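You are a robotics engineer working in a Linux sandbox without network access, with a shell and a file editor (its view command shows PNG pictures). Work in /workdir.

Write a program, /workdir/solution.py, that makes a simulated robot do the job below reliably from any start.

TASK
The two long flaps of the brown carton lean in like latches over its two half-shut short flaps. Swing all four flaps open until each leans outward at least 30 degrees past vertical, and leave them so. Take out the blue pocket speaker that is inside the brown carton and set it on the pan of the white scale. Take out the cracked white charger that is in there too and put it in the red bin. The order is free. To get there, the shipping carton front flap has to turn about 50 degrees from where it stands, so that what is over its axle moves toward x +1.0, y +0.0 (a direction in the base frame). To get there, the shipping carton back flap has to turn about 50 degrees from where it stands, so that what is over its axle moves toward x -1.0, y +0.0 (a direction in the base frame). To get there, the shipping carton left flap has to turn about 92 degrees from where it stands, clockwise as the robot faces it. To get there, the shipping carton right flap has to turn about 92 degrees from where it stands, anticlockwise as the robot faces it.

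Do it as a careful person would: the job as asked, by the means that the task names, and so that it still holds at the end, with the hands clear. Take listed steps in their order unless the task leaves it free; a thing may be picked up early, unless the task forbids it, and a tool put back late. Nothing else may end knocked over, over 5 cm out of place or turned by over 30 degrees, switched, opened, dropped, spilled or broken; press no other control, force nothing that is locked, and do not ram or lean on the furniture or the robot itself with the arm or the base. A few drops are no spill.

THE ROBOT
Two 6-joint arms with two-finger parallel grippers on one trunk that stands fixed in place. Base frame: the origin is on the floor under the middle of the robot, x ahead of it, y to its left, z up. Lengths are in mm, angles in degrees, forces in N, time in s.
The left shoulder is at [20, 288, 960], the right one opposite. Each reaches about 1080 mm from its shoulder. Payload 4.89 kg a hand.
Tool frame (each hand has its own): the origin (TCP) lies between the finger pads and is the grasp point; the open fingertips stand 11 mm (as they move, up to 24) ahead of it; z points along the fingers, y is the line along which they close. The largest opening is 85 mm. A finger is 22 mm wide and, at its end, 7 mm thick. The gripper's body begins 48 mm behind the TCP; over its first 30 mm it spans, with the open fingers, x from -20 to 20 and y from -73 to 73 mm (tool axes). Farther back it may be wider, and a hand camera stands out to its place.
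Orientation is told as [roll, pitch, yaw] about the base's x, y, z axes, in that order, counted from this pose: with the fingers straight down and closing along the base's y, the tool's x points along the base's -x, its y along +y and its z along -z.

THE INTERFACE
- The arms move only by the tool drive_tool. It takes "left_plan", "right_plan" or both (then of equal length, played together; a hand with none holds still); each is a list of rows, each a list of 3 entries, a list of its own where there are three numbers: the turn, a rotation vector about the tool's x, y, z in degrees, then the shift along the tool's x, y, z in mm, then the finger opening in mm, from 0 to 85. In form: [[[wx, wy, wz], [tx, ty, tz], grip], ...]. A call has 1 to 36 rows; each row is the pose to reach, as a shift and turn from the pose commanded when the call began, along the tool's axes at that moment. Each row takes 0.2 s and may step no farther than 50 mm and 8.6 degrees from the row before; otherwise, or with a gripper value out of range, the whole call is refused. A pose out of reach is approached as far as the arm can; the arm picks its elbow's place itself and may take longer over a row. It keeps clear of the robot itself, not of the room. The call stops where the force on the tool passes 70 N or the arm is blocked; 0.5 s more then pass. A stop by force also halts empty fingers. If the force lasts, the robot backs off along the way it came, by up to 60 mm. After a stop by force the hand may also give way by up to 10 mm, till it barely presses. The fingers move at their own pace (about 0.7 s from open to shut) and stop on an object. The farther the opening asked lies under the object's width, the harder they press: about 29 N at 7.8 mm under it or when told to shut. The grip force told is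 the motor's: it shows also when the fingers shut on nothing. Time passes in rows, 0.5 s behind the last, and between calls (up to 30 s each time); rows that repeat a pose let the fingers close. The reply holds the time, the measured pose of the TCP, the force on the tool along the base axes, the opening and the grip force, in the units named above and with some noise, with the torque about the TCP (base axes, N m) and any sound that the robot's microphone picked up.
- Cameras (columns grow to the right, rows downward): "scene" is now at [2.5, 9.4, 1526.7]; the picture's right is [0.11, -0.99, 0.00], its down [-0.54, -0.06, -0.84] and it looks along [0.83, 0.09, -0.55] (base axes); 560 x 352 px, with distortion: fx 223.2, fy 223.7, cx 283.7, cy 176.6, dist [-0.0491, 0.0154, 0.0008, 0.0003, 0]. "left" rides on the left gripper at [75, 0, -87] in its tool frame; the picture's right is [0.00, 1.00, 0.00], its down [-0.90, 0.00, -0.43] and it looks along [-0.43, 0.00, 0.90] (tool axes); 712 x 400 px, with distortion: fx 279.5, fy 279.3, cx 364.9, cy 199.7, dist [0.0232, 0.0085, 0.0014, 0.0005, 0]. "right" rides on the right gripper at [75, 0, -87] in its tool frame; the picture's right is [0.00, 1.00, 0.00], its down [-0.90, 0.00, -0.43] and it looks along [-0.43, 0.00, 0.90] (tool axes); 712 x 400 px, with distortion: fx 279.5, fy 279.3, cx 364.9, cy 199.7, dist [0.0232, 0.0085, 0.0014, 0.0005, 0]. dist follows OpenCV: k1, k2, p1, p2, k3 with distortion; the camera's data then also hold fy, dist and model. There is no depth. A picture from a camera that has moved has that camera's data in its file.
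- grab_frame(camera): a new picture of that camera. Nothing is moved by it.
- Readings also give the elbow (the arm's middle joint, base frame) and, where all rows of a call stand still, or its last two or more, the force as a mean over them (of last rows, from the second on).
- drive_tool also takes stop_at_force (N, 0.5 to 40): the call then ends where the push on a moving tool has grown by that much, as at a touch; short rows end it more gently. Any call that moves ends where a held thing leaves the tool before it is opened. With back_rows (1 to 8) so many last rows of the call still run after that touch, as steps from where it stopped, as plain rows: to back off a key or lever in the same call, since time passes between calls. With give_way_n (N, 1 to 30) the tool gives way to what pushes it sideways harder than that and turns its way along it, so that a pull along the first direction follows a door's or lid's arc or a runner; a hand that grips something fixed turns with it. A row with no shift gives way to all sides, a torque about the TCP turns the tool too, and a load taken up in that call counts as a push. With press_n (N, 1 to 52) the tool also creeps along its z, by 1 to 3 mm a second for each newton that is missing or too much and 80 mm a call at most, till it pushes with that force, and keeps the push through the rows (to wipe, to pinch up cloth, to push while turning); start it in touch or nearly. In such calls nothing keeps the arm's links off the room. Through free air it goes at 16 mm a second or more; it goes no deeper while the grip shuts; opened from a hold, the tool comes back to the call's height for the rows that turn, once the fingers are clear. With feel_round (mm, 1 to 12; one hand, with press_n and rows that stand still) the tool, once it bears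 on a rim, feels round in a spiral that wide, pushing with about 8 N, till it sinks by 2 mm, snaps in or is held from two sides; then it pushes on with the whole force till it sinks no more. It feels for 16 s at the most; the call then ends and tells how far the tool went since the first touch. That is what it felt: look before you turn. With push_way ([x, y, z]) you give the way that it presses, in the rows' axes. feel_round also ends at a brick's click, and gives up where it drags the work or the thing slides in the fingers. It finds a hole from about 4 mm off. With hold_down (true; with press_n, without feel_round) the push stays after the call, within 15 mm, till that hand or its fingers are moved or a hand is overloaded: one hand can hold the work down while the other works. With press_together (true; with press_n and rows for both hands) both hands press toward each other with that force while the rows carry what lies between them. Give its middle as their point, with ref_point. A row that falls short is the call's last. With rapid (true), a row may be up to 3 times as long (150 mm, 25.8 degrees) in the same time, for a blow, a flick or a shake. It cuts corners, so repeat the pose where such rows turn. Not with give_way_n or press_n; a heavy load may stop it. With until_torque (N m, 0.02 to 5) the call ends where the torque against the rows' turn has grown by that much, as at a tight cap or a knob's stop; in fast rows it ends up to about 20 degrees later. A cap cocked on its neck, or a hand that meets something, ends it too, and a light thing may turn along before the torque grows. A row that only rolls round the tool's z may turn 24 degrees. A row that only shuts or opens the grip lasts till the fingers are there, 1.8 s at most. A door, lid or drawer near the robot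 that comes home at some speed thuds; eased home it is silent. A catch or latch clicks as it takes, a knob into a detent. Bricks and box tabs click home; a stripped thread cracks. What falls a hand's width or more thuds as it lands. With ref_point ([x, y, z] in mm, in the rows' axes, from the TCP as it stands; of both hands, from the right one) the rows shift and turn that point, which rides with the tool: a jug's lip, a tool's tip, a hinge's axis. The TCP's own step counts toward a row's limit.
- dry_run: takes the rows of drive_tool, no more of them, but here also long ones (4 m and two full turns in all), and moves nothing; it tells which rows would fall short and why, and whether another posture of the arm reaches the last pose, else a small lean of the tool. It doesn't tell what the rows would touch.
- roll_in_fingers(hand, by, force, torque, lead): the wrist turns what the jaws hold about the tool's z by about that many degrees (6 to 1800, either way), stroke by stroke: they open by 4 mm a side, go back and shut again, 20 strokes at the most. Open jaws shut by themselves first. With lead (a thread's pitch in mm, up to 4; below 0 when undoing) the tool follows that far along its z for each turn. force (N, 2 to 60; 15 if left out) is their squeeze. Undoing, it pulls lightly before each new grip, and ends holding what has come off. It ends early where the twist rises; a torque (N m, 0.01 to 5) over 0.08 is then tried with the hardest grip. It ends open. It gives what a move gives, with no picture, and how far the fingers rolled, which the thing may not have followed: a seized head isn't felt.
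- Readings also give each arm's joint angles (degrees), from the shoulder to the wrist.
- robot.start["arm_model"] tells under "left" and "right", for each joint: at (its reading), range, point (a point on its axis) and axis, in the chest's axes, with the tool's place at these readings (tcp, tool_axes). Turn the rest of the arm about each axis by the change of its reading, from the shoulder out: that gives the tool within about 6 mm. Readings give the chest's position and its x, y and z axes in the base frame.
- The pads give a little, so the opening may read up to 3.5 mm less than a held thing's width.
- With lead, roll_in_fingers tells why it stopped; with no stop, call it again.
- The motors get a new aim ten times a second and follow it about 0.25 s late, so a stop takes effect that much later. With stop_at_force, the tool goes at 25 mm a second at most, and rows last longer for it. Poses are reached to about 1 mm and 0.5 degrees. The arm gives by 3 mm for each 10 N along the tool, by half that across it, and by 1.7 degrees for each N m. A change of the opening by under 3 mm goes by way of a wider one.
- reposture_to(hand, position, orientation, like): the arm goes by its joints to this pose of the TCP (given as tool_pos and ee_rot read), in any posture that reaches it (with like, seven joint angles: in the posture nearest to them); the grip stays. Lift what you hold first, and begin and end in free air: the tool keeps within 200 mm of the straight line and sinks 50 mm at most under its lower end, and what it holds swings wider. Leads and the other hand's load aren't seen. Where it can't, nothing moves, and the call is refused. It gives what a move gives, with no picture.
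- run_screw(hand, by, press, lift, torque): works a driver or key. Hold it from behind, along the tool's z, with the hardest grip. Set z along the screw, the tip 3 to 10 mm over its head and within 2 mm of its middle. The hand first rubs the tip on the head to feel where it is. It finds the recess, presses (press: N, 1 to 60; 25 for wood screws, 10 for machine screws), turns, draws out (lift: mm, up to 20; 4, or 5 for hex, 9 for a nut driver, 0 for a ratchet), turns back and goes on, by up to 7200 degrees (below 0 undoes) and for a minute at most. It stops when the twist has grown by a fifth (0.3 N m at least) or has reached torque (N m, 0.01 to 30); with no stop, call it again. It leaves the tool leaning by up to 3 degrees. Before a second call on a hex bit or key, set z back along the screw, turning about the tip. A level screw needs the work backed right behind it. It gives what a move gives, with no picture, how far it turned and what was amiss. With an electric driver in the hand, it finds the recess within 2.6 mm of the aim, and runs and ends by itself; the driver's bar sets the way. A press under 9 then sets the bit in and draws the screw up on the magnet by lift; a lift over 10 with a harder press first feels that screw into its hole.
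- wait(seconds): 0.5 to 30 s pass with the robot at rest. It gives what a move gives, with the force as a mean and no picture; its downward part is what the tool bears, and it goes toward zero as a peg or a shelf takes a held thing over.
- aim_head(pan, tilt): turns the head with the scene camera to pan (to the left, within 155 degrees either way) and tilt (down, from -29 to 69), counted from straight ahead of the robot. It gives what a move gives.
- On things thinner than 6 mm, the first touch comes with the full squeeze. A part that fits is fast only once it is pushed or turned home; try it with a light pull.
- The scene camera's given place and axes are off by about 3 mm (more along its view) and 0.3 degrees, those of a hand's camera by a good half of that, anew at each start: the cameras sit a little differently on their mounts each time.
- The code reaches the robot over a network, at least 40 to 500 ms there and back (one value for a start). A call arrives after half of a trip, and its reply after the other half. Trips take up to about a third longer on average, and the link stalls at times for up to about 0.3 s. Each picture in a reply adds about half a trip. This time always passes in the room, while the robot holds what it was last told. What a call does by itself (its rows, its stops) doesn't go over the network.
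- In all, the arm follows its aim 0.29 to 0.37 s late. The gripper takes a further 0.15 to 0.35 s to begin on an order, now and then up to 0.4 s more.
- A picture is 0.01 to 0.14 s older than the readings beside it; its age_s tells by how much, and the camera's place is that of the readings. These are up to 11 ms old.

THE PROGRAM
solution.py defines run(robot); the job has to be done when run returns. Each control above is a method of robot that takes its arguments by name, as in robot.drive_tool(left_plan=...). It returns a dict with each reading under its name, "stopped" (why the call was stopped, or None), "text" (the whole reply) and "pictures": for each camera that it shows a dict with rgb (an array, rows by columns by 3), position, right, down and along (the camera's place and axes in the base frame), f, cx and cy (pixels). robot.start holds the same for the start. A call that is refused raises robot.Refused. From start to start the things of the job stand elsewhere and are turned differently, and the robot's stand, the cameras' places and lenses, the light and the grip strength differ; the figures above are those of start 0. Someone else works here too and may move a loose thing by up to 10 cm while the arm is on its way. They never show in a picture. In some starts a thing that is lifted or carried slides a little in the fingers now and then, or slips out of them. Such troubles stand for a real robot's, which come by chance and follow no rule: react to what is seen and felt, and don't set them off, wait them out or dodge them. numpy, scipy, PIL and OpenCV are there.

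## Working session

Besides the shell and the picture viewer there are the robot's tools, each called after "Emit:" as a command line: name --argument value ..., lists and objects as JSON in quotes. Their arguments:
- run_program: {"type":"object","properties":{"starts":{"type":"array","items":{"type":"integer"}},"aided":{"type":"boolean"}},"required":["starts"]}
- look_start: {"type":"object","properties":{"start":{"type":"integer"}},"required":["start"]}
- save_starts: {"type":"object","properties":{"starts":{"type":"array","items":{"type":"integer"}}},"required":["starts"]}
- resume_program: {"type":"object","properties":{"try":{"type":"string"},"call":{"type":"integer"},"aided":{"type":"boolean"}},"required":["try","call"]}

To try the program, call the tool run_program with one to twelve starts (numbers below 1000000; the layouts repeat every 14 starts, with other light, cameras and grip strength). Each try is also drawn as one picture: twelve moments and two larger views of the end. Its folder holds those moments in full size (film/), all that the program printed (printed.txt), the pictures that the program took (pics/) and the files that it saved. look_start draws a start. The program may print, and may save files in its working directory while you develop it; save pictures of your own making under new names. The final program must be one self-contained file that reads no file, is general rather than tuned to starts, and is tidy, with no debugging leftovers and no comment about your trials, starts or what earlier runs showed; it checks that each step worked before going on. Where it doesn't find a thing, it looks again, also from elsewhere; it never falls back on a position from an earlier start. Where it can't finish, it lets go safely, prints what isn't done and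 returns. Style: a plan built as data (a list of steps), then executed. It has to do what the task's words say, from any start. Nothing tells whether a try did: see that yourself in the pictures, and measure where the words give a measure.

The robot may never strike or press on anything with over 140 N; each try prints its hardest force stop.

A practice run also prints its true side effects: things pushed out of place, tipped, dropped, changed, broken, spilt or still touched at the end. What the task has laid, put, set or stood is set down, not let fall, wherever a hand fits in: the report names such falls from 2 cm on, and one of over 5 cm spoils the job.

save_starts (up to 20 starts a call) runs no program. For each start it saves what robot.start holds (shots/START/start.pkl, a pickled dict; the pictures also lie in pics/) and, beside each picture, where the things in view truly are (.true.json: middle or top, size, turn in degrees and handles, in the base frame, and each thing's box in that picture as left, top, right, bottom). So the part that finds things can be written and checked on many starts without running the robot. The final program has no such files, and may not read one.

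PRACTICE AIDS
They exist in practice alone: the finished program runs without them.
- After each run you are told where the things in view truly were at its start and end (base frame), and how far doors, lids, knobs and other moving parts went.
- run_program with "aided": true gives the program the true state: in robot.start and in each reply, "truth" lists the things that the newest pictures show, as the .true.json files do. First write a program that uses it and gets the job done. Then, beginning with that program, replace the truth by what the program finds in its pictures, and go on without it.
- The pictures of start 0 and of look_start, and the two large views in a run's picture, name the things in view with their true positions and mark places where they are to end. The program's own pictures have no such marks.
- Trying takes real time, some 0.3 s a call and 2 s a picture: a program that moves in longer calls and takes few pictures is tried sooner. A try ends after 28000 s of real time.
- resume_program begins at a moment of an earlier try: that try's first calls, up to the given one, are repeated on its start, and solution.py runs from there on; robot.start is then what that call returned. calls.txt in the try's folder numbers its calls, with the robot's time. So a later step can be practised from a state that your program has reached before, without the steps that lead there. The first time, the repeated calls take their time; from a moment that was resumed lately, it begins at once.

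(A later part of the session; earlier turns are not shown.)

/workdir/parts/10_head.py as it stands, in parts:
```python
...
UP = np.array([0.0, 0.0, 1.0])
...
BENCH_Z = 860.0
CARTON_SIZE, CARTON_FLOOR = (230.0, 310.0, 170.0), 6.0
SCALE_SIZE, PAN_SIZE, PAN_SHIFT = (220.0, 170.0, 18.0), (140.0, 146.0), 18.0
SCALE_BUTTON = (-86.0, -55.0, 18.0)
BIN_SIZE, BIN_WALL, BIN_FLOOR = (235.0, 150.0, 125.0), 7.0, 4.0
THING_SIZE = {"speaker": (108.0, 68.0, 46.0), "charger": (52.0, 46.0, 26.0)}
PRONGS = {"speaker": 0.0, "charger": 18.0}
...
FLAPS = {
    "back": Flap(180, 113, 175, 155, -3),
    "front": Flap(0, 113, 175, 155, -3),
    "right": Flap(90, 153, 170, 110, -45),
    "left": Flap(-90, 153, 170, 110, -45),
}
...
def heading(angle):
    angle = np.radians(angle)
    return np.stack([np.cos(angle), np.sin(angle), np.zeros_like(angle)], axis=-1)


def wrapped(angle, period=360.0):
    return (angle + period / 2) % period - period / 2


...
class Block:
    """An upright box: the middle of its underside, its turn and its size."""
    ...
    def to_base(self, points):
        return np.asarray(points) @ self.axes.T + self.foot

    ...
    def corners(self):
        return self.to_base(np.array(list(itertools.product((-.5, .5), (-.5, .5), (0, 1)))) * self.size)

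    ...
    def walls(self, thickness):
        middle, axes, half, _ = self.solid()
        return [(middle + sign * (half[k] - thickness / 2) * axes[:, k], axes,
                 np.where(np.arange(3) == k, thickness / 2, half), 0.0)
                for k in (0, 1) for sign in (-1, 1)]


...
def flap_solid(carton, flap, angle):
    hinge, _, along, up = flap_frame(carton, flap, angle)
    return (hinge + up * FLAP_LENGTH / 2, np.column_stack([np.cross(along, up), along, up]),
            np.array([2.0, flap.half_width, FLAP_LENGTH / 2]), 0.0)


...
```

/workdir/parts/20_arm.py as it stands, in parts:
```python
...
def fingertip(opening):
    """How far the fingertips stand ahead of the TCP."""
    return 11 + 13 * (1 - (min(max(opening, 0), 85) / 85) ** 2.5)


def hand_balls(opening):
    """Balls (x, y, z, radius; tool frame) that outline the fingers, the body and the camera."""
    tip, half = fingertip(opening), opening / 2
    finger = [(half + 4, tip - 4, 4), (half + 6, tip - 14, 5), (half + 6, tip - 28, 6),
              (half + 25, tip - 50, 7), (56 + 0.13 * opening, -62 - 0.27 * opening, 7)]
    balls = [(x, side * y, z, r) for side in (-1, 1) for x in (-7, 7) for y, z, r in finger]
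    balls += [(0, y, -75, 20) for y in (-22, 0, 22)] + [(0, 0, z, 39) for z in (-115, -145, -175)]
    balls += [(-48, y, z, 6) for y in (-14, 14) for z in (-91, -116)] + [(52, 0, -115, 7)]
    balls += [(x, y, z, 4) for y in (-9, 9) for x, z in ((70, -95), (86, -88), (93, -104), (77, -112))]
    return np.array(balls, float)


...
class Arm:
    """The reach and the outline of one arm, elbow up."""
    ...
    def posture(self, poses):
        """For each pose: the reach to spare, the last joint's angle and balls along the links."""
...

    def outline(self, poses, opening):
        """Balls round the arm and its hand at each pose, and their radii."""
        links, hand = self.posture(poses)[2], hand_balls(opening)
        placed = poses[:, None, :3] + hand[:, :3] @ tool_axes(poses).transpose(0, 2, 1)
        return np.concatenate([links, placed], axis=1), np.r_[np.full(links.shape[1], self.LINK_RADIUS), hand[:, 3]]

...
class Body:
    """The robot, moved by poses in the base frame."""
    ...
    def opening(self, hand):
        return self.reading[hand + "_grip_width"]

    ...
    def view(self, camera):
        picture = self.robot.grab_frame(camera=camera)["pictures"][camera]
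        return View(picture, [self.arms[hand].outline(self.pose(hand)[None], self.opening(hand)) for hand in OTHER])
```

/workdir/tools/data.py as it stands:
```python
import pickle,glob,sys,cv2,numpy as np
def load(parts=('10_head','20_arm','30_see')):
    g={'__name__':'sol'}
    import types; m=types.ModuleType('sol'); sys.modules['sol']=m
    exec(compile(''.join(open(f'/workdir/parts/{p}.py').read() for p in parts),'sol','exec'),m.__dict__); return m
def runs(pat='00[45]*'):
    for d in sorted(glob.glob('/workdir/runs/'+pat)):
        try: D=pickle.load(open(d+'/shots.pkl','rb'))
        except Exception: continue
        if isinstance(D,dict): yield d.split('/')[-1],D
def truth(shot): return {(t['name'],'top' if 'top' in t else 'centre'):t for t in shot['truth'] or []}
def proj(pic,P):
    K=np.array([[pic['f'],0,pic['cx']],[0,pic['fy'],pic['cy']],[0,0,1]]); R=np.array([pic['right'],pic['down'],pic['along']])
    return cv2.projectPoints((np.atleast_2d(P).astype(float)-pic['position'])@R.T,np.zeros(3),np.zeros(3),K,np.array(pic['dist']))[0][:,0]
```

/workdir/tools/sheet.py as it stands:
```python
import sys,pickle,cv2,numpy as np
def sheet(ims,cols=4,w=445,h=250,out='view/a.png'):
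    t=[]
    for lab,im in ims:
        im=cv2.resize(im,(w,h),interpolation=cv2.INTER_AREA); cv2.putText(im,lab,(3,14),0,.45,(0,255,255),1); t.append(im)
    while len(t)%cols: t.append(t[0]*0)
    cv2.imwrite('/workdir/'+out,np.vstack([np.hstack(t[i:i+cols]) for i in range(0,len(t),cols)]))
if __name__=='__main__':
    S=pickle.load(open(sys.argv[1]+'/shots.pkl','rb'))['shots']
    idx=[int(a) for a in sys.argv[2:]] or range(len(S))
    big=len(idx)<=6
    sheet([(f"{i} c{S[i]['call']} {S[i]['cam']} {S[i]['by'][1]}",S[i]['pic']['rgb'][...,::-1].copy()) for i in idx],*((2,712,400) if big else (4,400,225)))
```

View /workdir/view/a.png

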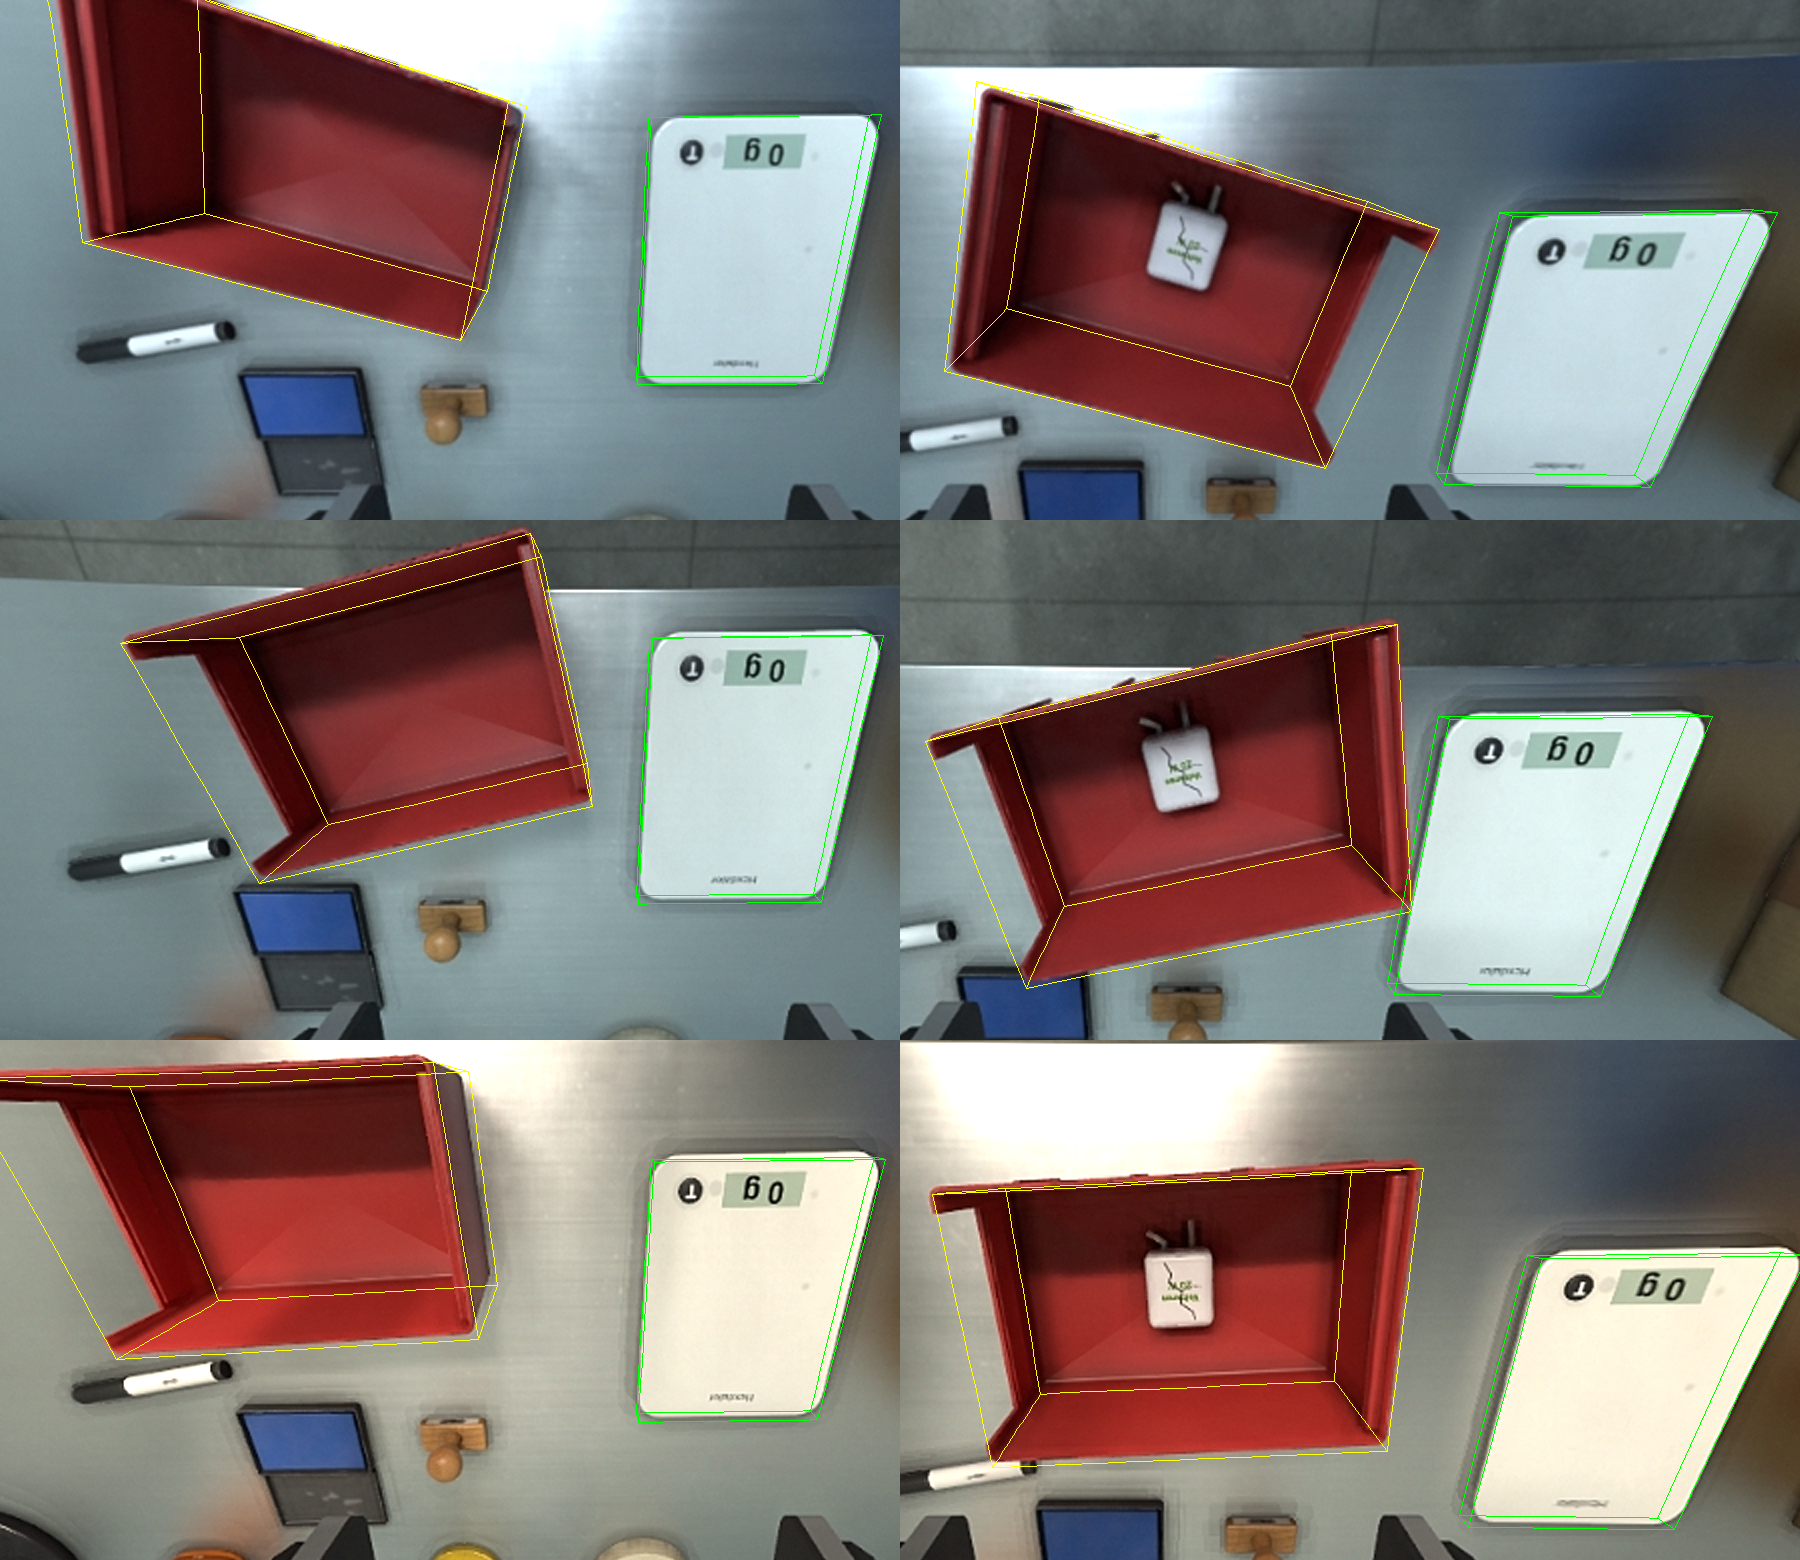

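```bash
cd /workdir && cat > parts/30_see.py <<'E'
# ---------------------------------------------------------------- seeing

BOX_EDGES = np.array([(a, a | bit) for a in range(8) for bit in (1, 2, 4) if not a & bit])
ALONG_EDGE = np.linspace(0.12, 0.88, 8, dtype=np.float32)[:, None]
NEIGHBOURS = np.array(list(itertools.product((-1.0, 0.0, 1.0), repeat=3)))


class View:
    """One undistorted picture, as cues: maps that are higher on a thing than beside it, by 2 or more."""

    def __init__(self, picture, outlines):
        lens = np.array([[picture["f"], 0, picture["cx"]], [0, picture["fy"], picture["cy"]], [0, 0, 1]])
        self.eye, self.focus = np.asarray(picture["position"], float), picture["f"]
        self.matrix = lens @ np.array([picture[axis] for axis in ("right", "down", "along")])

        def undistorted(image):
            return cv2.undistort(image.astype(np.float32), lens, np.asarray(picture["dist"], float))

        red, green, blue = cv2.split(np.log(cv2.GaussianBlur(undistorted(picture["rgb"]), (0, 0), 0.6) + 4))
        self.light, self.warm, self.pink = (red + green + blue) / 3, red - blue, (red + blue) / 2 - green
        self.cues = {
            "brown": 4 * self.warm - 8 * np.maximum(self.pink, 0),
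            "red": 5 * self.pink,
            "white": 5 * self.light,
            "teal": 4 * (green - red) - 8 * np.maximum(np.abs(blue - green - 0.15) - 0.25, 0),
            "pale": -5 * self.warm - 60 * np.maximum(-0.13 - self.pink, 0),
            "lilac": 80 * np.clip(self.pink, -0.13, 0.04) + 3 * self.light,
        }
        hidden = cv2.dilate(np.uint8(undistorted(np.ones_like(red)) < 0.99), np.ones((5, 5)))
        for points, radii in outlines:
            pixels, depths = self.project(points[0])
            for pixel, depth, radius in zip(pixels, depths, radii):
                if depth > radius + 25:
                    cv2.circle(hidden, tuple(int(k) for k in pixel), int((radius + 2) * self.focus / depth), 1, -1)
        self.blank = np.where(hidden > 0, np.nan, 0).astype(np.float32)

    def project(self, points):
        """The pixels of points, and their depths."""
        seen = (points - self.eye) @ self.matrix.T
        return seen[..., :2] / np.maximum(seen[..., 2:], 1.0), seen[..., 2]

    def sample(self, image, pixels):
        """The image at rows of pixels; NaN outside it and where the robot is in the way."""
        return cv2.remap(image + self.blank, pixels.astype(np.float32), None, cv2.INTER_LINEAR, borderValue=np.nan)

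    def at(self, image, points):
        return self.sample(image, self.project(np.atleast_2d(points))[0][None])[0]

    def from_above(self, image, frame, reach):
        """The image as it lies on the frame's level, `reach` round its middle, at a pixel to the mm."""
        corner = frame.to_base([-reach, -reach, 0]) - self.eye
        to_pixels = self.matrix @ np.column_stack([frame.axes[:, :2], corner])
        return cv2.warpPerspective(image, to_pixels, (2 * reach + 1,) * 2, borderMode=cv2.BORDER_REPLICATE,
                                   flags=cv2.INTER_LINEAR | cv2.WARP_INVERSE_MAP)

    def outline_match(self, cue, parts, poses, slack, rounding=0.0):
        """For each pose (x, y, z, yaw) of a set of boxes: how many mm of their outlines show in the cue."""
        blur = np.clip(0.5 * slack * self.focus / np.median(np.linalg.norm(poses[:, :3] - self.eye, axis=1)), 0.7, 8)
        image = cv2.GaussianBlur(self.cues[cue], (0, 0), blur)
        found = np.zeros(len(poses))
        for first, part in itertools.product(range(0, len(poses), 2000), parts):
            some = poses[first:first + 2000, None]
            rays = (some[..., :3] - self.eye + part[:, :1] * heading(some[..., 3])
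                    + part[:, 1:2] * heading(some[..., 3] + 90) + part[:, 2:] * UP)
            starts, ends = rays[:, BOX_EDGES[:, 0]], rays[:, BOX_EDGES[:, 1]]
            normals = np.cross(starts, ends)
            normals /= np.linalg.norm(normals, axis=-1, keepdims=True) + 1e-9
            sides = normals @ rays.transpose(0, 2, 1)
            outward = 1.0 * (sides.max(axis=-1) < 1e-3) - (sides.min(axis=-1) > -1e-3)
            which, edge = np.nonzero(outward)
            start, end, normal = starts[which, edge], ends[which, edge], (normals * outward[..., None])[which, edge]
            distance = np.linalg.norm(start + end, axis=1, keepdims=True) / 2
            values = []
            for side in (-1, 1):
                shift = self.eye + normal * (rounding + side * 2 * blur * distance / self.focus)
                ends_seen = [(point + shift - self.eye).astype(np.float32)[:, None] for point in (start, end)]
                points = self.eye + ends_seen[0] + ALONG_EDGE * (ends_seen[1] - ends_seen[0])
                values.append(self.sample(image, self.project(points)[0]))
            length = np.linalg.norm(np.cross(start, end), axis=1) / distance[:, 0]
            found += np.bincount(first + which, length * np.nan_to_num(np.tanh(values[0] - values[1])).mean(axis=1),
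                                 len(poses))
        return found

    def girth(self, points):
        """The length in mm of the outline round the points."""
        distance = np.linalg.norm(points.mean(axis=0) - self.eye)
        ahead = (points.mean(axis=0) - self.eye) / distance
        flat = (points - self.eye) / ((points - self.eye) @ ahead)[:, None] @ np.linalg.svd(ahead[None])[2][1:].T
        return cv2.arcLength(cv2.convexHull(np.float32(flat * distance)), True)


def grid(centre, reach, step, yaws):
    """Poses (x, y, z, yaw) round a point."""
    offsets = np.arange(-reach, reach + 1e-6, step)
    poses = np.stack(np.meshgrid(centre[0] + offsets, centre[1] + offsets, centre[2], yaws), axis=-1)
    return poses.reshape(-1, 4)


def fit(view, cue, parts, poses, step, turn, rounding=0.0):
    """From poses that lie `step` and `turn` apart, home in on the best; gives it and the share of its outline seen."""
    while True:
        found = view.outline_match(cue, parts, poses, step, rounding)
        poses = poses[np.argsort(-found)[:16]]
        if step < 0.8:
            return poses[0], found.max() / view.girth(Block(*poses[0], ()).to_base(np.vstack(parts)))
        step, turn = step / 2, turn / 2
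        poses = np.unique((poses[:, None] + np.insert(NEIGHBOURS * (step, step, turn), 2, 0, axis=1)).reshape(-1, 4), axis=0)


def corners_of(solid):
    middle, axes, half, _ = solid
    return middle + (np.array(list(itertools.product((-1, 1), repeat=3))) * half) @ axes.T


def on_bench(view, cue, parts, size, guess, yaws):
    """Find a large thing: near the guess, or else anywhere on the bench."""
    if guess:
        pose, share = fit(view, cue, parts, grid(guess.foot, 24, 8, guess.yaw + np.arange(-8, 9, 4)), 8, 4)
        if share > 0.45:
            return Block(*pose, size)
    poses = grid((750, 0, BENCH_Z), 800, 20, yaws)
    poses = poses[(np.abs(poses[:, 0] - 750) < 330) & np.isfinite(view.at(view.light, poses[::len(yaws), :3])).repeat(len(yaws))]
    pose, share = fit(view, cue, parts, poses, 20, yaws[1] - yaws[0])
    return Block(*pose, size) if share > 0.45 else None
E
cat > tools/ev1.py <<'E'
import sys,time; sys.path.insert(0,'/workdir/tools')
from data import *
m=load(); np.set_printoptions(precision=1,suppress=True,linewidth=200)
class Fake:
    def __init__(s,start): s.start=start
def mkview(D,s):
    b=m.Body(Fake(D['start'])); b.reading=s['reading']
    return m.View(s['pic'],[b.arms[h].outline(b.pose(h)[None],b.opening(h),*([14] if 'stations' in m.Arm.outline.__code__.co_varnames else [])) for h in m.OTHER])
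E
python - <<'E'
import re
p='/workdir/parts/20_arm.py'; s=open(p).read()
s=s.replace('''def hand_balls(opening):
    """Balls (x, y, z, radius; tool frame) that outline the fingers, the body and the camera."""
    tip, half = fingertip(opening), opening / 2
    finger = [(half + 4, tip - 4, 4), (half + 6, tip - 14, 5), (half + 6, tip - 28, 6),
              (half + 25, tip - 50, 7), (56 + 0.13 * opening, -62 - 0.27 * opening, 7)]
    balls = [(x, side * y, z, r) for side in (-1, 1) for x in (-7, 7) for y, z, r in finger]
''','''def hand_balls(opening, density=1):
    """Balls (x, y, z, radius; tool frame) that outline the fingers, the body and the camera."""
    tip, half = fingertip(opening), opening / 2
    joints = np.array([(half + 4, tip - 4, 4), (half + 6, tip - 14, 5), (half + 6, tip - 28, 6),
                       (half + 25, tip - 50, 7), (56 + 0.13 * opening, -62 - 0.27 * opening, 7)])
    finger = np.column_stack([np.interp(np.linspace(0, 4, 4 * density + 1), range(5), k) for k in joints.T])
    balls = [(x, side * y, z, r) for side in (-1, 1) for x in np.linspace(-7, 7, density + 1) for y, z, r in finger]
''')
s=s.replace('''    def outline(self, poses, opening):
        """Balls round the arm and its hand at each pose, and their radii."""
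        links, hand = self.posture(poses)[2], hand_balls(opening)''','''    def outline(self, poses, opening, density=1):
        """Balls round the arm and its hand at each pose, and their radii."""
        links, hand = self.posture(poses)[2], hand_balls(opening, density)''')
s=s.replace("outline(self.pose(hand)[None], self.opening(hand)) for","outline(self.pose(hand)[None], self.opening(hand), 4) for")
open(p,'w').write(s)
p='/workdir/tools/ev1.py'; s=open(p).read()
s=s.replace("*([14] if 'stations' in m.Arm.outline.__code__.co_varnames else [])","4"); open(p,'w').write(s)
E
python - <<'E'
import sys; sys.path.insert(0,'/workdir/tools')
from ev1 import *
from sheet import sheet
name,D=[r for r in runs() if '19' in r[0]][0]
ims=[]
for i in (0,8,1,7,9,13):
    s=D['shots'][i]; v=mkview(D,s); im=cv2.cvtColor(np.clip(np.exp(v.light)*1.5,0,255).astype(np.uint8),cv2.COLOR_GRAY2BGR); im[np.isnan(v.blank),2]=160; ims.append((str(i),im))
sheet(ims,2,712,400)
E
```

```text
(no output)
```

View /workdir/view/a.png

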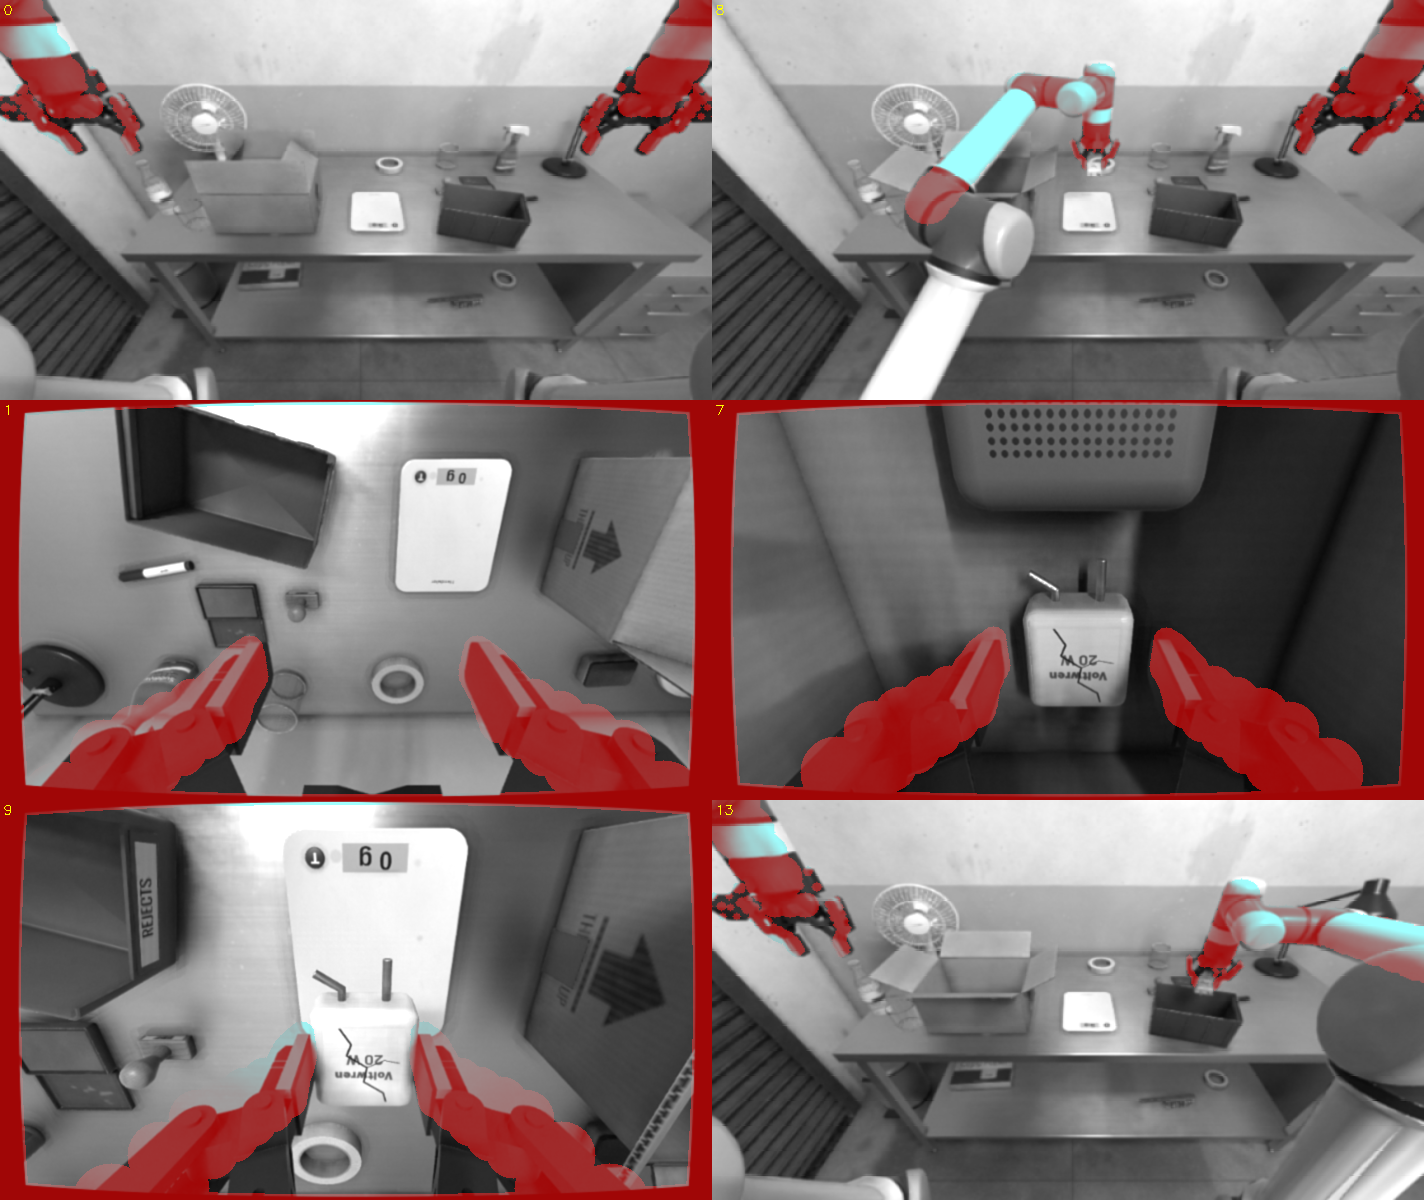

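```bash
cd /workdir && python - <<'E'
p='/workdir/parts/30_see.py'; s=open(p).read()
s=s[:s.index('def corners_of')]
s=s.replace('''            distance = np.linalg.norm(start + end, axis=1, keepdims=True) / 2
            values = []
            for side in (-1, 1):
                shift = self.eye + normal * (rounding + side * 2 * blur * distance / self.focus)
                ends_seen = [(point + shift - self.eye).astype(np.float32)[:, None] for point in (start, end)]
                points = self.eye + ends_seen[0] + ALONG_EDGE * (ends_seen[1] - ends_seen[0])
                values.append(self.sample(image, self.project(points)[0]))
            length = np.linalg.norm(np.cross(start, end), axis=1) / distance[:, 0]
            found += np.bincount(first + which, length * np.nan_to_num(np.tanh(values[0] - values[1])).mean(axis=1),
                                 len(poses))
''','''            distance = np.linalg.norm(start + end, axis=1) / 2
            points = (self.eye + start + rounding * normal)[:, None] + ALONG_EDGE * (end - start)[:, None]
            aside = (normal * (2 * blur * distance / self.focus)[:, None])[:, None]
            inner, outer = (self.sample(image, self.project(points + side * aside)[0]) for side in (-1, 1))
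            length = np.linalg.norm(np.cross(start, end), axis=1) / distance
            found += np.bincount(first + which, length * np.nan_to_num(np.tanh(inner - outer)).mean(axis=1), len(poses))
''')
s+='''def corners_of(solid):
    middle, axes, half, _ = solid
    return middle + (np.array(list(itertools.product((-1, 1), repeat=3))) * half) @ axes.T


def own(size, z=0.0):
    return Block(0.0, 0.0, z, 0.0, size)


def find_large(view, cue, parts, size, guess, yaws):
    """Find a large thing close to the guess or, with no guess, anywhere on the bench."""
    if guess:
        poses, step, turn = grid(guess.foot, 24, 8, guess.yaw + np.arange(-8, 9, 4)), 8, 4
    else:
        poses, step, turn = grid((750, 0, BENCH_Z), 800, 20, yaws), 20, yaws[1] - yaws[0]
        poses = poses[np.abs(poses[:, 0] - 750) < 330]
    pose, share = fit(view, cue, parts, poses, step, turn)
    SHARE[0] = share
    return Block(*pose, size) if share > 0.35 else None
SHARE=[0]

def flap_part(name, angle):
    return corners_of(flap_solid(own(CARTON_SIZE), FLAPS[name], angle))


def find_carton(view, flaps, guess=None):
    parts = [own(CARTON_SIZE).corners()] + [flap_part(name, angle) for name, angle in flaps.items()]
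    return find_large(view, "brown", parts, CARTON_SIZE, guess, np.arange(-30, 31, 10))


def flap_angle(views, carton, name):
    """The angle past vertical at which the flap's outline shows best."""
    angles, pose = np.arange(-60.0, 70.0, 2.0), np.array([[*carton.foot, carton.yaw]])
    found = [sum(view.outline_match("brown", [flap_part(name, angle)], pose, 4.0)[0] for view in views) for angle in angles]
    return angles[np.argmax(found)]


def find_bin(view, guess=None):
    low_end = own((*BIN_SIZE[:2], BIN_LOW_END)).walls(BIN_WALL)[0]
    parts = [corners_of(wall) for wall in [low_end, *own(BIN_SIZE).walls(BIN_WALL)[1:]]]
    return find_large(view, "red", parts, BIN_SIZE, guess, np.arange(-180, 180, 12))


def find_scale(view, guess=None):
    top = own((*SCALE_SIZE[:2], 1.0), SCALE_SIZE[2] - 1).corners()
    scale = find_large(view, "white", [top], SCALE_SIZE, guess, np.arange(-90, 90, 10))
    if scale and not guess:
        turned = replace(scale, yaw=wrapped(scale.yaw + 180))
        here, there = view.at(view.light, [scale.to_base(SCALE_BUTTON), turned.to_base(SCALE_BUTTON)])
        return turned if there < here else scale
    return scale
'''
open(p,'w').write(s)
p='/workdir/parts/10_head.py'; s=open(p).read()
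s=s.replace("BIN_SIZE, BIN_WALL, BIN_FLOOR = (235.0, 150.0, 125.0), 7.0, 4.0","BIN_SIZE, BIN_WALL, BIN_FLOOR, BIN_LOW_END = (235.0, 150.0, 125.0), 7.0, 4.0, 70.0")
open(p,'w').write(s)
E
cat >> tools/ev1.py <<'E'
def tb(T,what):
    if what=='carton':
        for n,(dx,dy) in (('back',(113,0)),('front',(-113,0)),('left',(0,153)),('right',(0,-153))):
            p=T.get((f'shipping carton {n} flap','centre'))
            if p: return m.Block(p['pivot'][0]+dx,p['pivot'][1]+dy,860,0,m.CARTON_SIZE)
    if what=='scale':
        p=T.get(('parcel scale pan','top')); return p and m.Block(p['top'][0]-18,p['top'][1],860,p['yaw']+90,m.SCALE_SIZE)
    if what=='bin':
        p=T.get(('reject bin','centre')); return p and m.Block(*p['centre'][:2],860,p['yaw']+90,m.BIN_SIZE)
    if what in m.THING_SIZE:
        p=T.get(({'speaker':'pocket speaker','charger':'cracked wall charger'}[what],'centre'))
        if p: c=np.array(p['centre'])+m.heading(p['yaw']+90)*m.PRONGS[what]/2; return m.Block(c[0],c[1],p['foot_top_z'][0],p['yaw']+90,m.THING_SIZE[what])
def err(a,b,per=360):
    if a is None or b is None: return f'{"None" if a is None else "notruth":>18}'
    return '%5.1f %5.1f %6.1f'%(a.x-b.x,a.y-b.y,m.wrapped(a.yaw-b.yaw,per))
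E
cat > tools/ev2.py <<'E'
from ev1 import *
for name,D in runs():
    S=D['shots']; T={}
    for s in S[:3][::-1]: T.update(truth(s))
    fl={n:f.ajar for n,f in m.FLAPS.items()}
    v=mkview(D,S[0]); v1=mkview(D,S[1]); v2=mkview(D,S[2]); o=name
    for what,f,vv in (('carton',lambda v,g=None:m.find_carton(v,fl,g),v2),('scale',m.find_scale,v1),('bin',m.find_bin,v1)):
        t=time.time(); a=f(v); t=time.time()-t; sa=m.SHARE[0]; t2=time.time(); b=f(vv,a); t2=time.time()-t2
        print(name,what.ljust(7),err(a,tb(T,what)),'%.2f %.1fs |'%(sa,t),err(b,tb(T,what)),'%.2f %.1fs'%(m.SHARE[0],t2))
E
cd tools && python ev2.py
```

```text
004_start4 carton    5.6  -9.2    2.5 0.95 1.4s |   5.6  -2.8    0.2 0.87 0.1s
004_start4 scale     2.8  -3.6   -2.5 1.14 0.7s |   1.2  -2.1    0.0 0.98 0.0s
004_start4 bin      14.8 -12.0   -1.5 1.22 4.8s |   3.8  -3.5   -0.2 0.97 0.1s
005_start11 carton   -4.5  -8.8    6.9 1.04 1.4s |  -0.5   0.2   -0.1 0.70 0.1s
005_start11 scale    -0.5   3.8   -1.2 1.11 0.8s |  -2.5   1.8   -0.2 0.97 0.0s
005_start11 bin      13.9  -6.0   -0.5 1.06 5.1s |  -0.6  -2.5    0.0 1.44 0.1s
005_start12 carton    6.9   5.8   -0.6 0.87 1.7s |  -0.1  -3.8    0.4 1.06 0.1s
005_start12 scale     4.6   3.2    0.3 1.16 0.7s |  -3.9  -3.2    0.1 0.98 0.0s
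005_start12 bin      21.1  -3.1   -1.1 1.06 5.1s |  -1.9  -3.1   -0.1 0.88 0.1s
005_start19 carton    8.8  -0.8    0.9 0.87 1.6s |   3.2  -1.2   -0.1 0.85 0.1s
005_start19 scale     4.0   1.1    2.5 1.16 0.7s |   0.0   2.1    0.5 1.20 0.0s
005_start19 bin      24.5  -4.0   -3.5 1.25 4.4s |   0.5  -1.0    1.0 1.21 0.1s
005_start2 carton   13.9  10.0   -0.9 0.90 1.4s |  -0.6  -2.0    0.3 0.97 0.1s
005_start2 scale     7.2   4.4   -0.3 0.95 0.8s |  -3.8   0.9   -0.3 0.98 0.0s
005_start2 bin      18.0  -6.0    0.5 1.12 5.1s |  -2.0   0.0    0.0 1.41 0.1s
005_start3 carton    2.1   1.9   -1.9 0.92 1.4s |   1.1  -1.6   -0.1 0.94 0.1s
005_start3 scale     3.6   1.2   -0.3 1.17 0.8s |  -4.9  -1.2    0.2 0.99 0.0s
005_start3 bin      18.2 -12.8   -0.8 1.22 4.7s |  -0.2 -22.2    0.5 1.12 0.1s
005_start8 carton   -5.0  -0.2   -2.5 0.86 1.4s |   2.5  -2.2    0.0 0.86 0.1s
005_start8 scale    -5.4   2.9    6.2 1.07 0.8s |  -1.9  -1.1    0.0 0.98 0.0s
005_start8 bin      11.8  -3.0   -1.2 1.16 5.2s |   3.8  -2.5    0.5 1.08 0.1s
```

```bash
cd /workdir && sed -i 's/np.nan_to_num(np.tanh(inner - outer)).mean(axis=1)/np.nan_to_num((inner - outer) \/ (1 + np.abs(inner - outer))).mean(axis=1)/' parts/30_see.py && cd tools && python ev2.py && cat >> ev1.py <<'E'
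def show(v,img,parts,k=3,pad=30,size=(600,400)):
    allp=v.project(np.vstack([p for p,c in parts]))[0]; lo=np.clip(allp.min(0)-pad,0,None); hi=np.minimum(allp.max(0)+pad,img.shape[1::-1]); k=min(size[0]/(hi-lo)[0],size[1]/(hi-lo)[1])
    im=cv2.warpAffine(np.clip(img,0,255).astype(np.uint8),np.array([[k,0,-lo[0]*k],[0,k,-lo[1]*k]]),size,flags=cv2.INTER_LINEAR)
    if im.ndim==2: im=cv2.cvtColor(im,cv2.COLOR_GRAY2BGR)
    for C,col in parts:
        P=((v.project(C)[0]-lo)*k).round().astype(int)
        for a,b in m.BOX_EDGES: cv2.line(im,tuple(map(int,P[a])),tuple(map(int,P[b])),col,1)
    return im
def grid_out(ims,cols):
    ims=ims+[ims[0]*0]*(-len(ims)%cols); cv2.imwrite('/workdir/view/a.png',np.vstack([np.hstack(ims[i:i+cols]) for i in range(0,len(ims),cols)]))
E
python - <<'E'
from ev1 import *
ims=[]
for name,D in runs():
    if name[-2:] not in ('t3','19','t2'): continue
    S=D['shots']; T={}
    for s in S[:3][::-1]: T.update(truth(s))
    v=mkview(D,S[0]); a=m.find_bin(v); v1=mkview(D,S[1]); b=m.find_bin(v1,a)
    c=m.find_carton(v,{n:f.ajar for n,f in m.FLAPS.items()})
    ims+=[show(v,100+v.cues['red']*40,[(tb(T,'bin').corners(),(0,255,0)),(a.corners(),(0,0,255))],pad=15),show(v1,100+v1.cues['red']*40,[(tb(T,'bin').corners(),(0,255,0)),(b.corners(),(0,0,255))]),show(v,100+v.cues['brown']*40,[(tb(T,'carton').corners(),(0,255,0)),(c.corners(),(0,0,255))],pad=40)]
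grid_out(ims,3)
E
```

```text
004_start4 carton    3.8  -8.6    2.2 0.63 1.7s |   5.8  -2.6    0.2 0.57 0.1s
004_start4 scale     2.1  -3.6   -2.5 0.79 0.9s |   1.1  -2.1    0.0 0.74 0.0s
004_start4 bin      16.0 -12.6   -1.5 0.82 5.5s |   4.0  -3.6   -0.8 0.67 0.1s
005_start11 carton   -4.5  -8.8    6.9 0.70 1.8s |  -0.5   0.2   -0.1 0.46 0.1s
005_start11 scale    -0.5   3.8   -1.2 0.75 0.9s |  -2.5   1.8   -0.2 0.72 0.0s
005_start11 bin      13.9  -6.0   -0.5 0.72 5.1s |  -0.6  -3.0    0.0 0.97 0.1s
005_start12 carton    5.0   3.2    0.0 0.58 1.7s |  -1.5  -1.8    0.2 0.65 0.1s
005_start12 scale     4.6   3.2    0.3 0.81 0.9s |  -3.4  -3.8   -0.2 0.73 0.0s
005_start12 bin      22.4  -3.8   -0.8 0.72 5.2s |  -2.1  -3.2   -0.2 0.61 0.1s
005_start19 carton    7.5  -1.4    1.2 0.59 1.5s |   3.0  -1.4    0.0 0.57 0.1s
005_start19 scale     4.0   1.1    2.5 0.80 0.9s |   0.0   2.1    0.5 0.93 0.0s
005_start19 bin      24.5  -4.0   -3.5 0.86 5.4s |   0.5  -1.0    1.0 0.82 0.1s
005_start2 carton   15.1  11.2   -0.6 0.62 1.6s |  -0.9  -1.8    0.1 0.64 0.1s
005_start2 scale     5.4   5.0   -0.3 0.66 0.8s |  -3.6   1.0   -0.3 0.76 0.0s
005_start2 bin      18.0  -7.2    0.9 0.76 5.4s |  -2.0  -0.2   -0.1 0.95 0.1s
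005_start3 carton    2.1   1.9   -1.9 0.62 1.5s |   1.1  -1.6    0.1 0.62 0.1s
005_start3 scale     4.2  -2.5   -0.6 0.81 0.8s |  -4.8  -1.0    0.1 0.76 0.0s
005_start3 bin      18.2 -12.1   -1.1 0.82 4.7s |  -0.2 -21.6    0.6 0.77 0.1s
005_start8 carton   -3.8   0.4   -2.8 0.58 1.7s |   2.8  -2.1   -0.1 0.57 0.1s
005_start8 scale    -4.8   2.9    6.2 0.74 0.8s |  -1.2  -1.6   -0.2 0.74 0.0s
005_start8 bin      18.6  -4.9   -1.6 0.73 5.3s |   3.6  -1.9    0.4 0.75 0.1s
```

View /workdir/view/a.png

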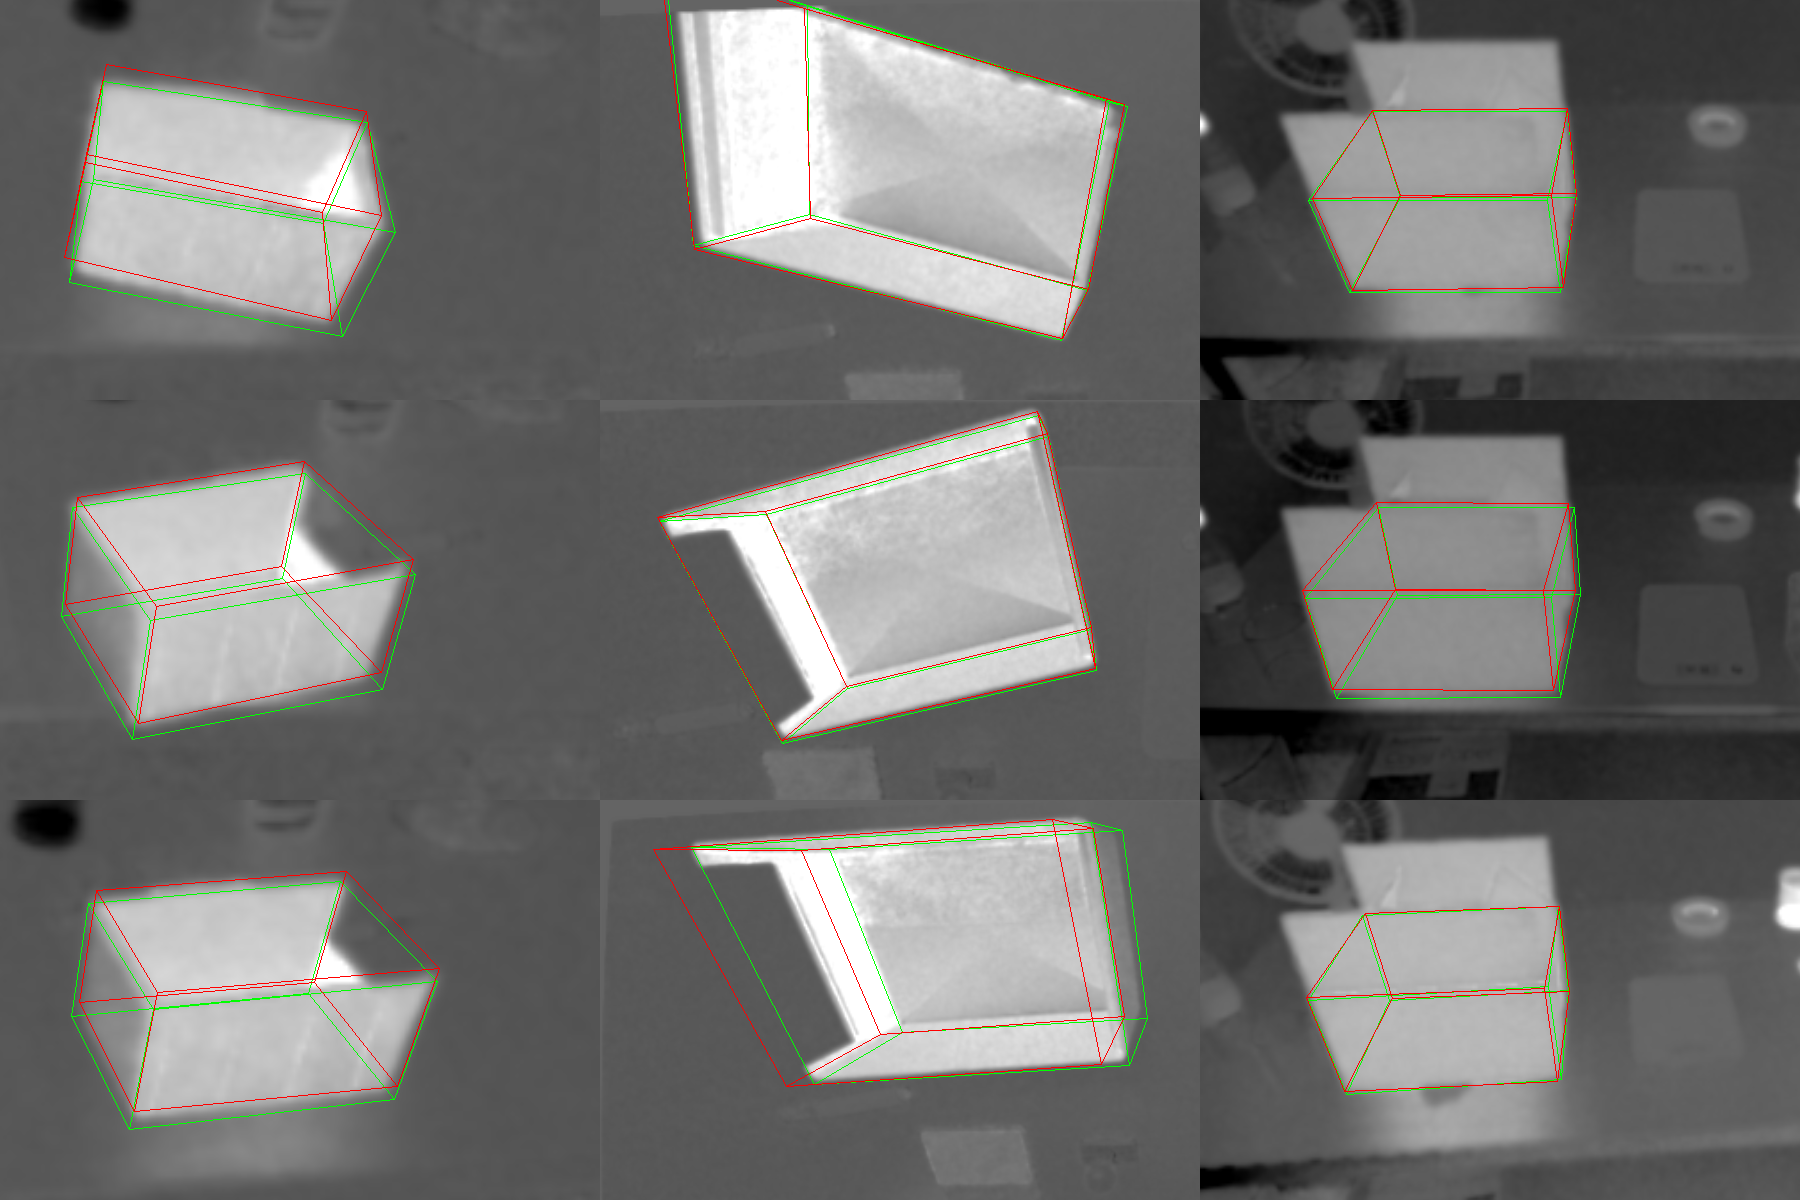

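```bash
cd /workdir && sed -i 's/"red": 5 \* self.pink,/"red": 10 * np.clip(self.pink, -0.05, 0.25),/' parts/30_see.py && cd tools && python - <<'E'
from ev1 import *
import itertools
V=[]
for name,D in runs():
    for i,s in enumerate(D['shots']):
        b=tb(truth(s),'bin')
        if i==0: b=tb(truth(D['shots'][1]),'bin')
        if b and (s['cam']=='right' and s['by'][1] in('look','set_down') or i==0): V.append((mkview(D,s),b,i==0))
def parts(tx,ty,low,sx=0,sy=0,h=125):
    size=(235-sx,150-sy,h)
    P=[m.corners_of(w) for w in [m.own((*size[:2],low)).walls(5)[0],*m.own(size).walls(5)[1:]]]
    return [p*np.column_stack([1-(1-p[:,2]/125)*tx/117.5,1-(1-p[:,2]/125)*ty/75,np.ones(8)]) for p in P]
def sc(*a): P=parts(*a); return sum(v.outline_match('red',P,np.array([[*b.foot,b.yaw]]),3.)[0] for v,b,_ in V)/len(V)
x=[4,4,70,0,0,125]
for it in range(2):
    for k,vals in enumerate([range(0,16,2),range(0,16,2),range(54,90,4),range(0,14,2),range(0,14,2),range(117,131,2)]):
        r=[sc(*(x[:k]+[v]+x[k+1:])) for v in vals]; x[k]=list(vals)[int(np.argmax(r))]; print(k,np.round(r),x)
E
```

```text
0 [402. 411. 414. 407. 394. 379. 363. 349.] [4, 4, 70, 0, 0, 125]
1 [398. 410. 414. 411. 408. 401. 393. 386.] [4, 4, 70, 0, 0, 125]
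2 [350. 355. 368. 394. 414. 416. 402. 385. 376.] [4, 4, 74, 0, 0, 125]
3 [416. 416. 406. 391. 374. 353. 330.] [4, 4, 74, 2, 0, 125]
4 [416. 409. 397. 379. 355. 326. 299.] [4, 4, 74, 2, 0, 125]
5 [340. 363. 383. 403. 416. 415. 404.] [4, 4, 74, 2, 0, 125]
0 [404. 415. 416. 408. 398. 387. 375. 364.] [4, 4, 74, 2, 0, 125]
1 [402. 413. 416. 413. 407. 400. 392. 384.] [4, 4, 74, 2, 0, 125]
2 [349. 352. 361. 383. 408. 416. 409. 391. 381.] [4, 4, 74, 2, 0, 125]
3 [416. 416. 406. 391. 374. 353. 330.] [4, 4, 74, 2, 0, 125]
4 [416. 409. 397. 379. 355. 326. 299.] [4, 4, 74, 2, 0, 125]
5 [340. 363. 383. 403. 416. 415. 404.] [4, 4, 74, 2, 0, 125]
```

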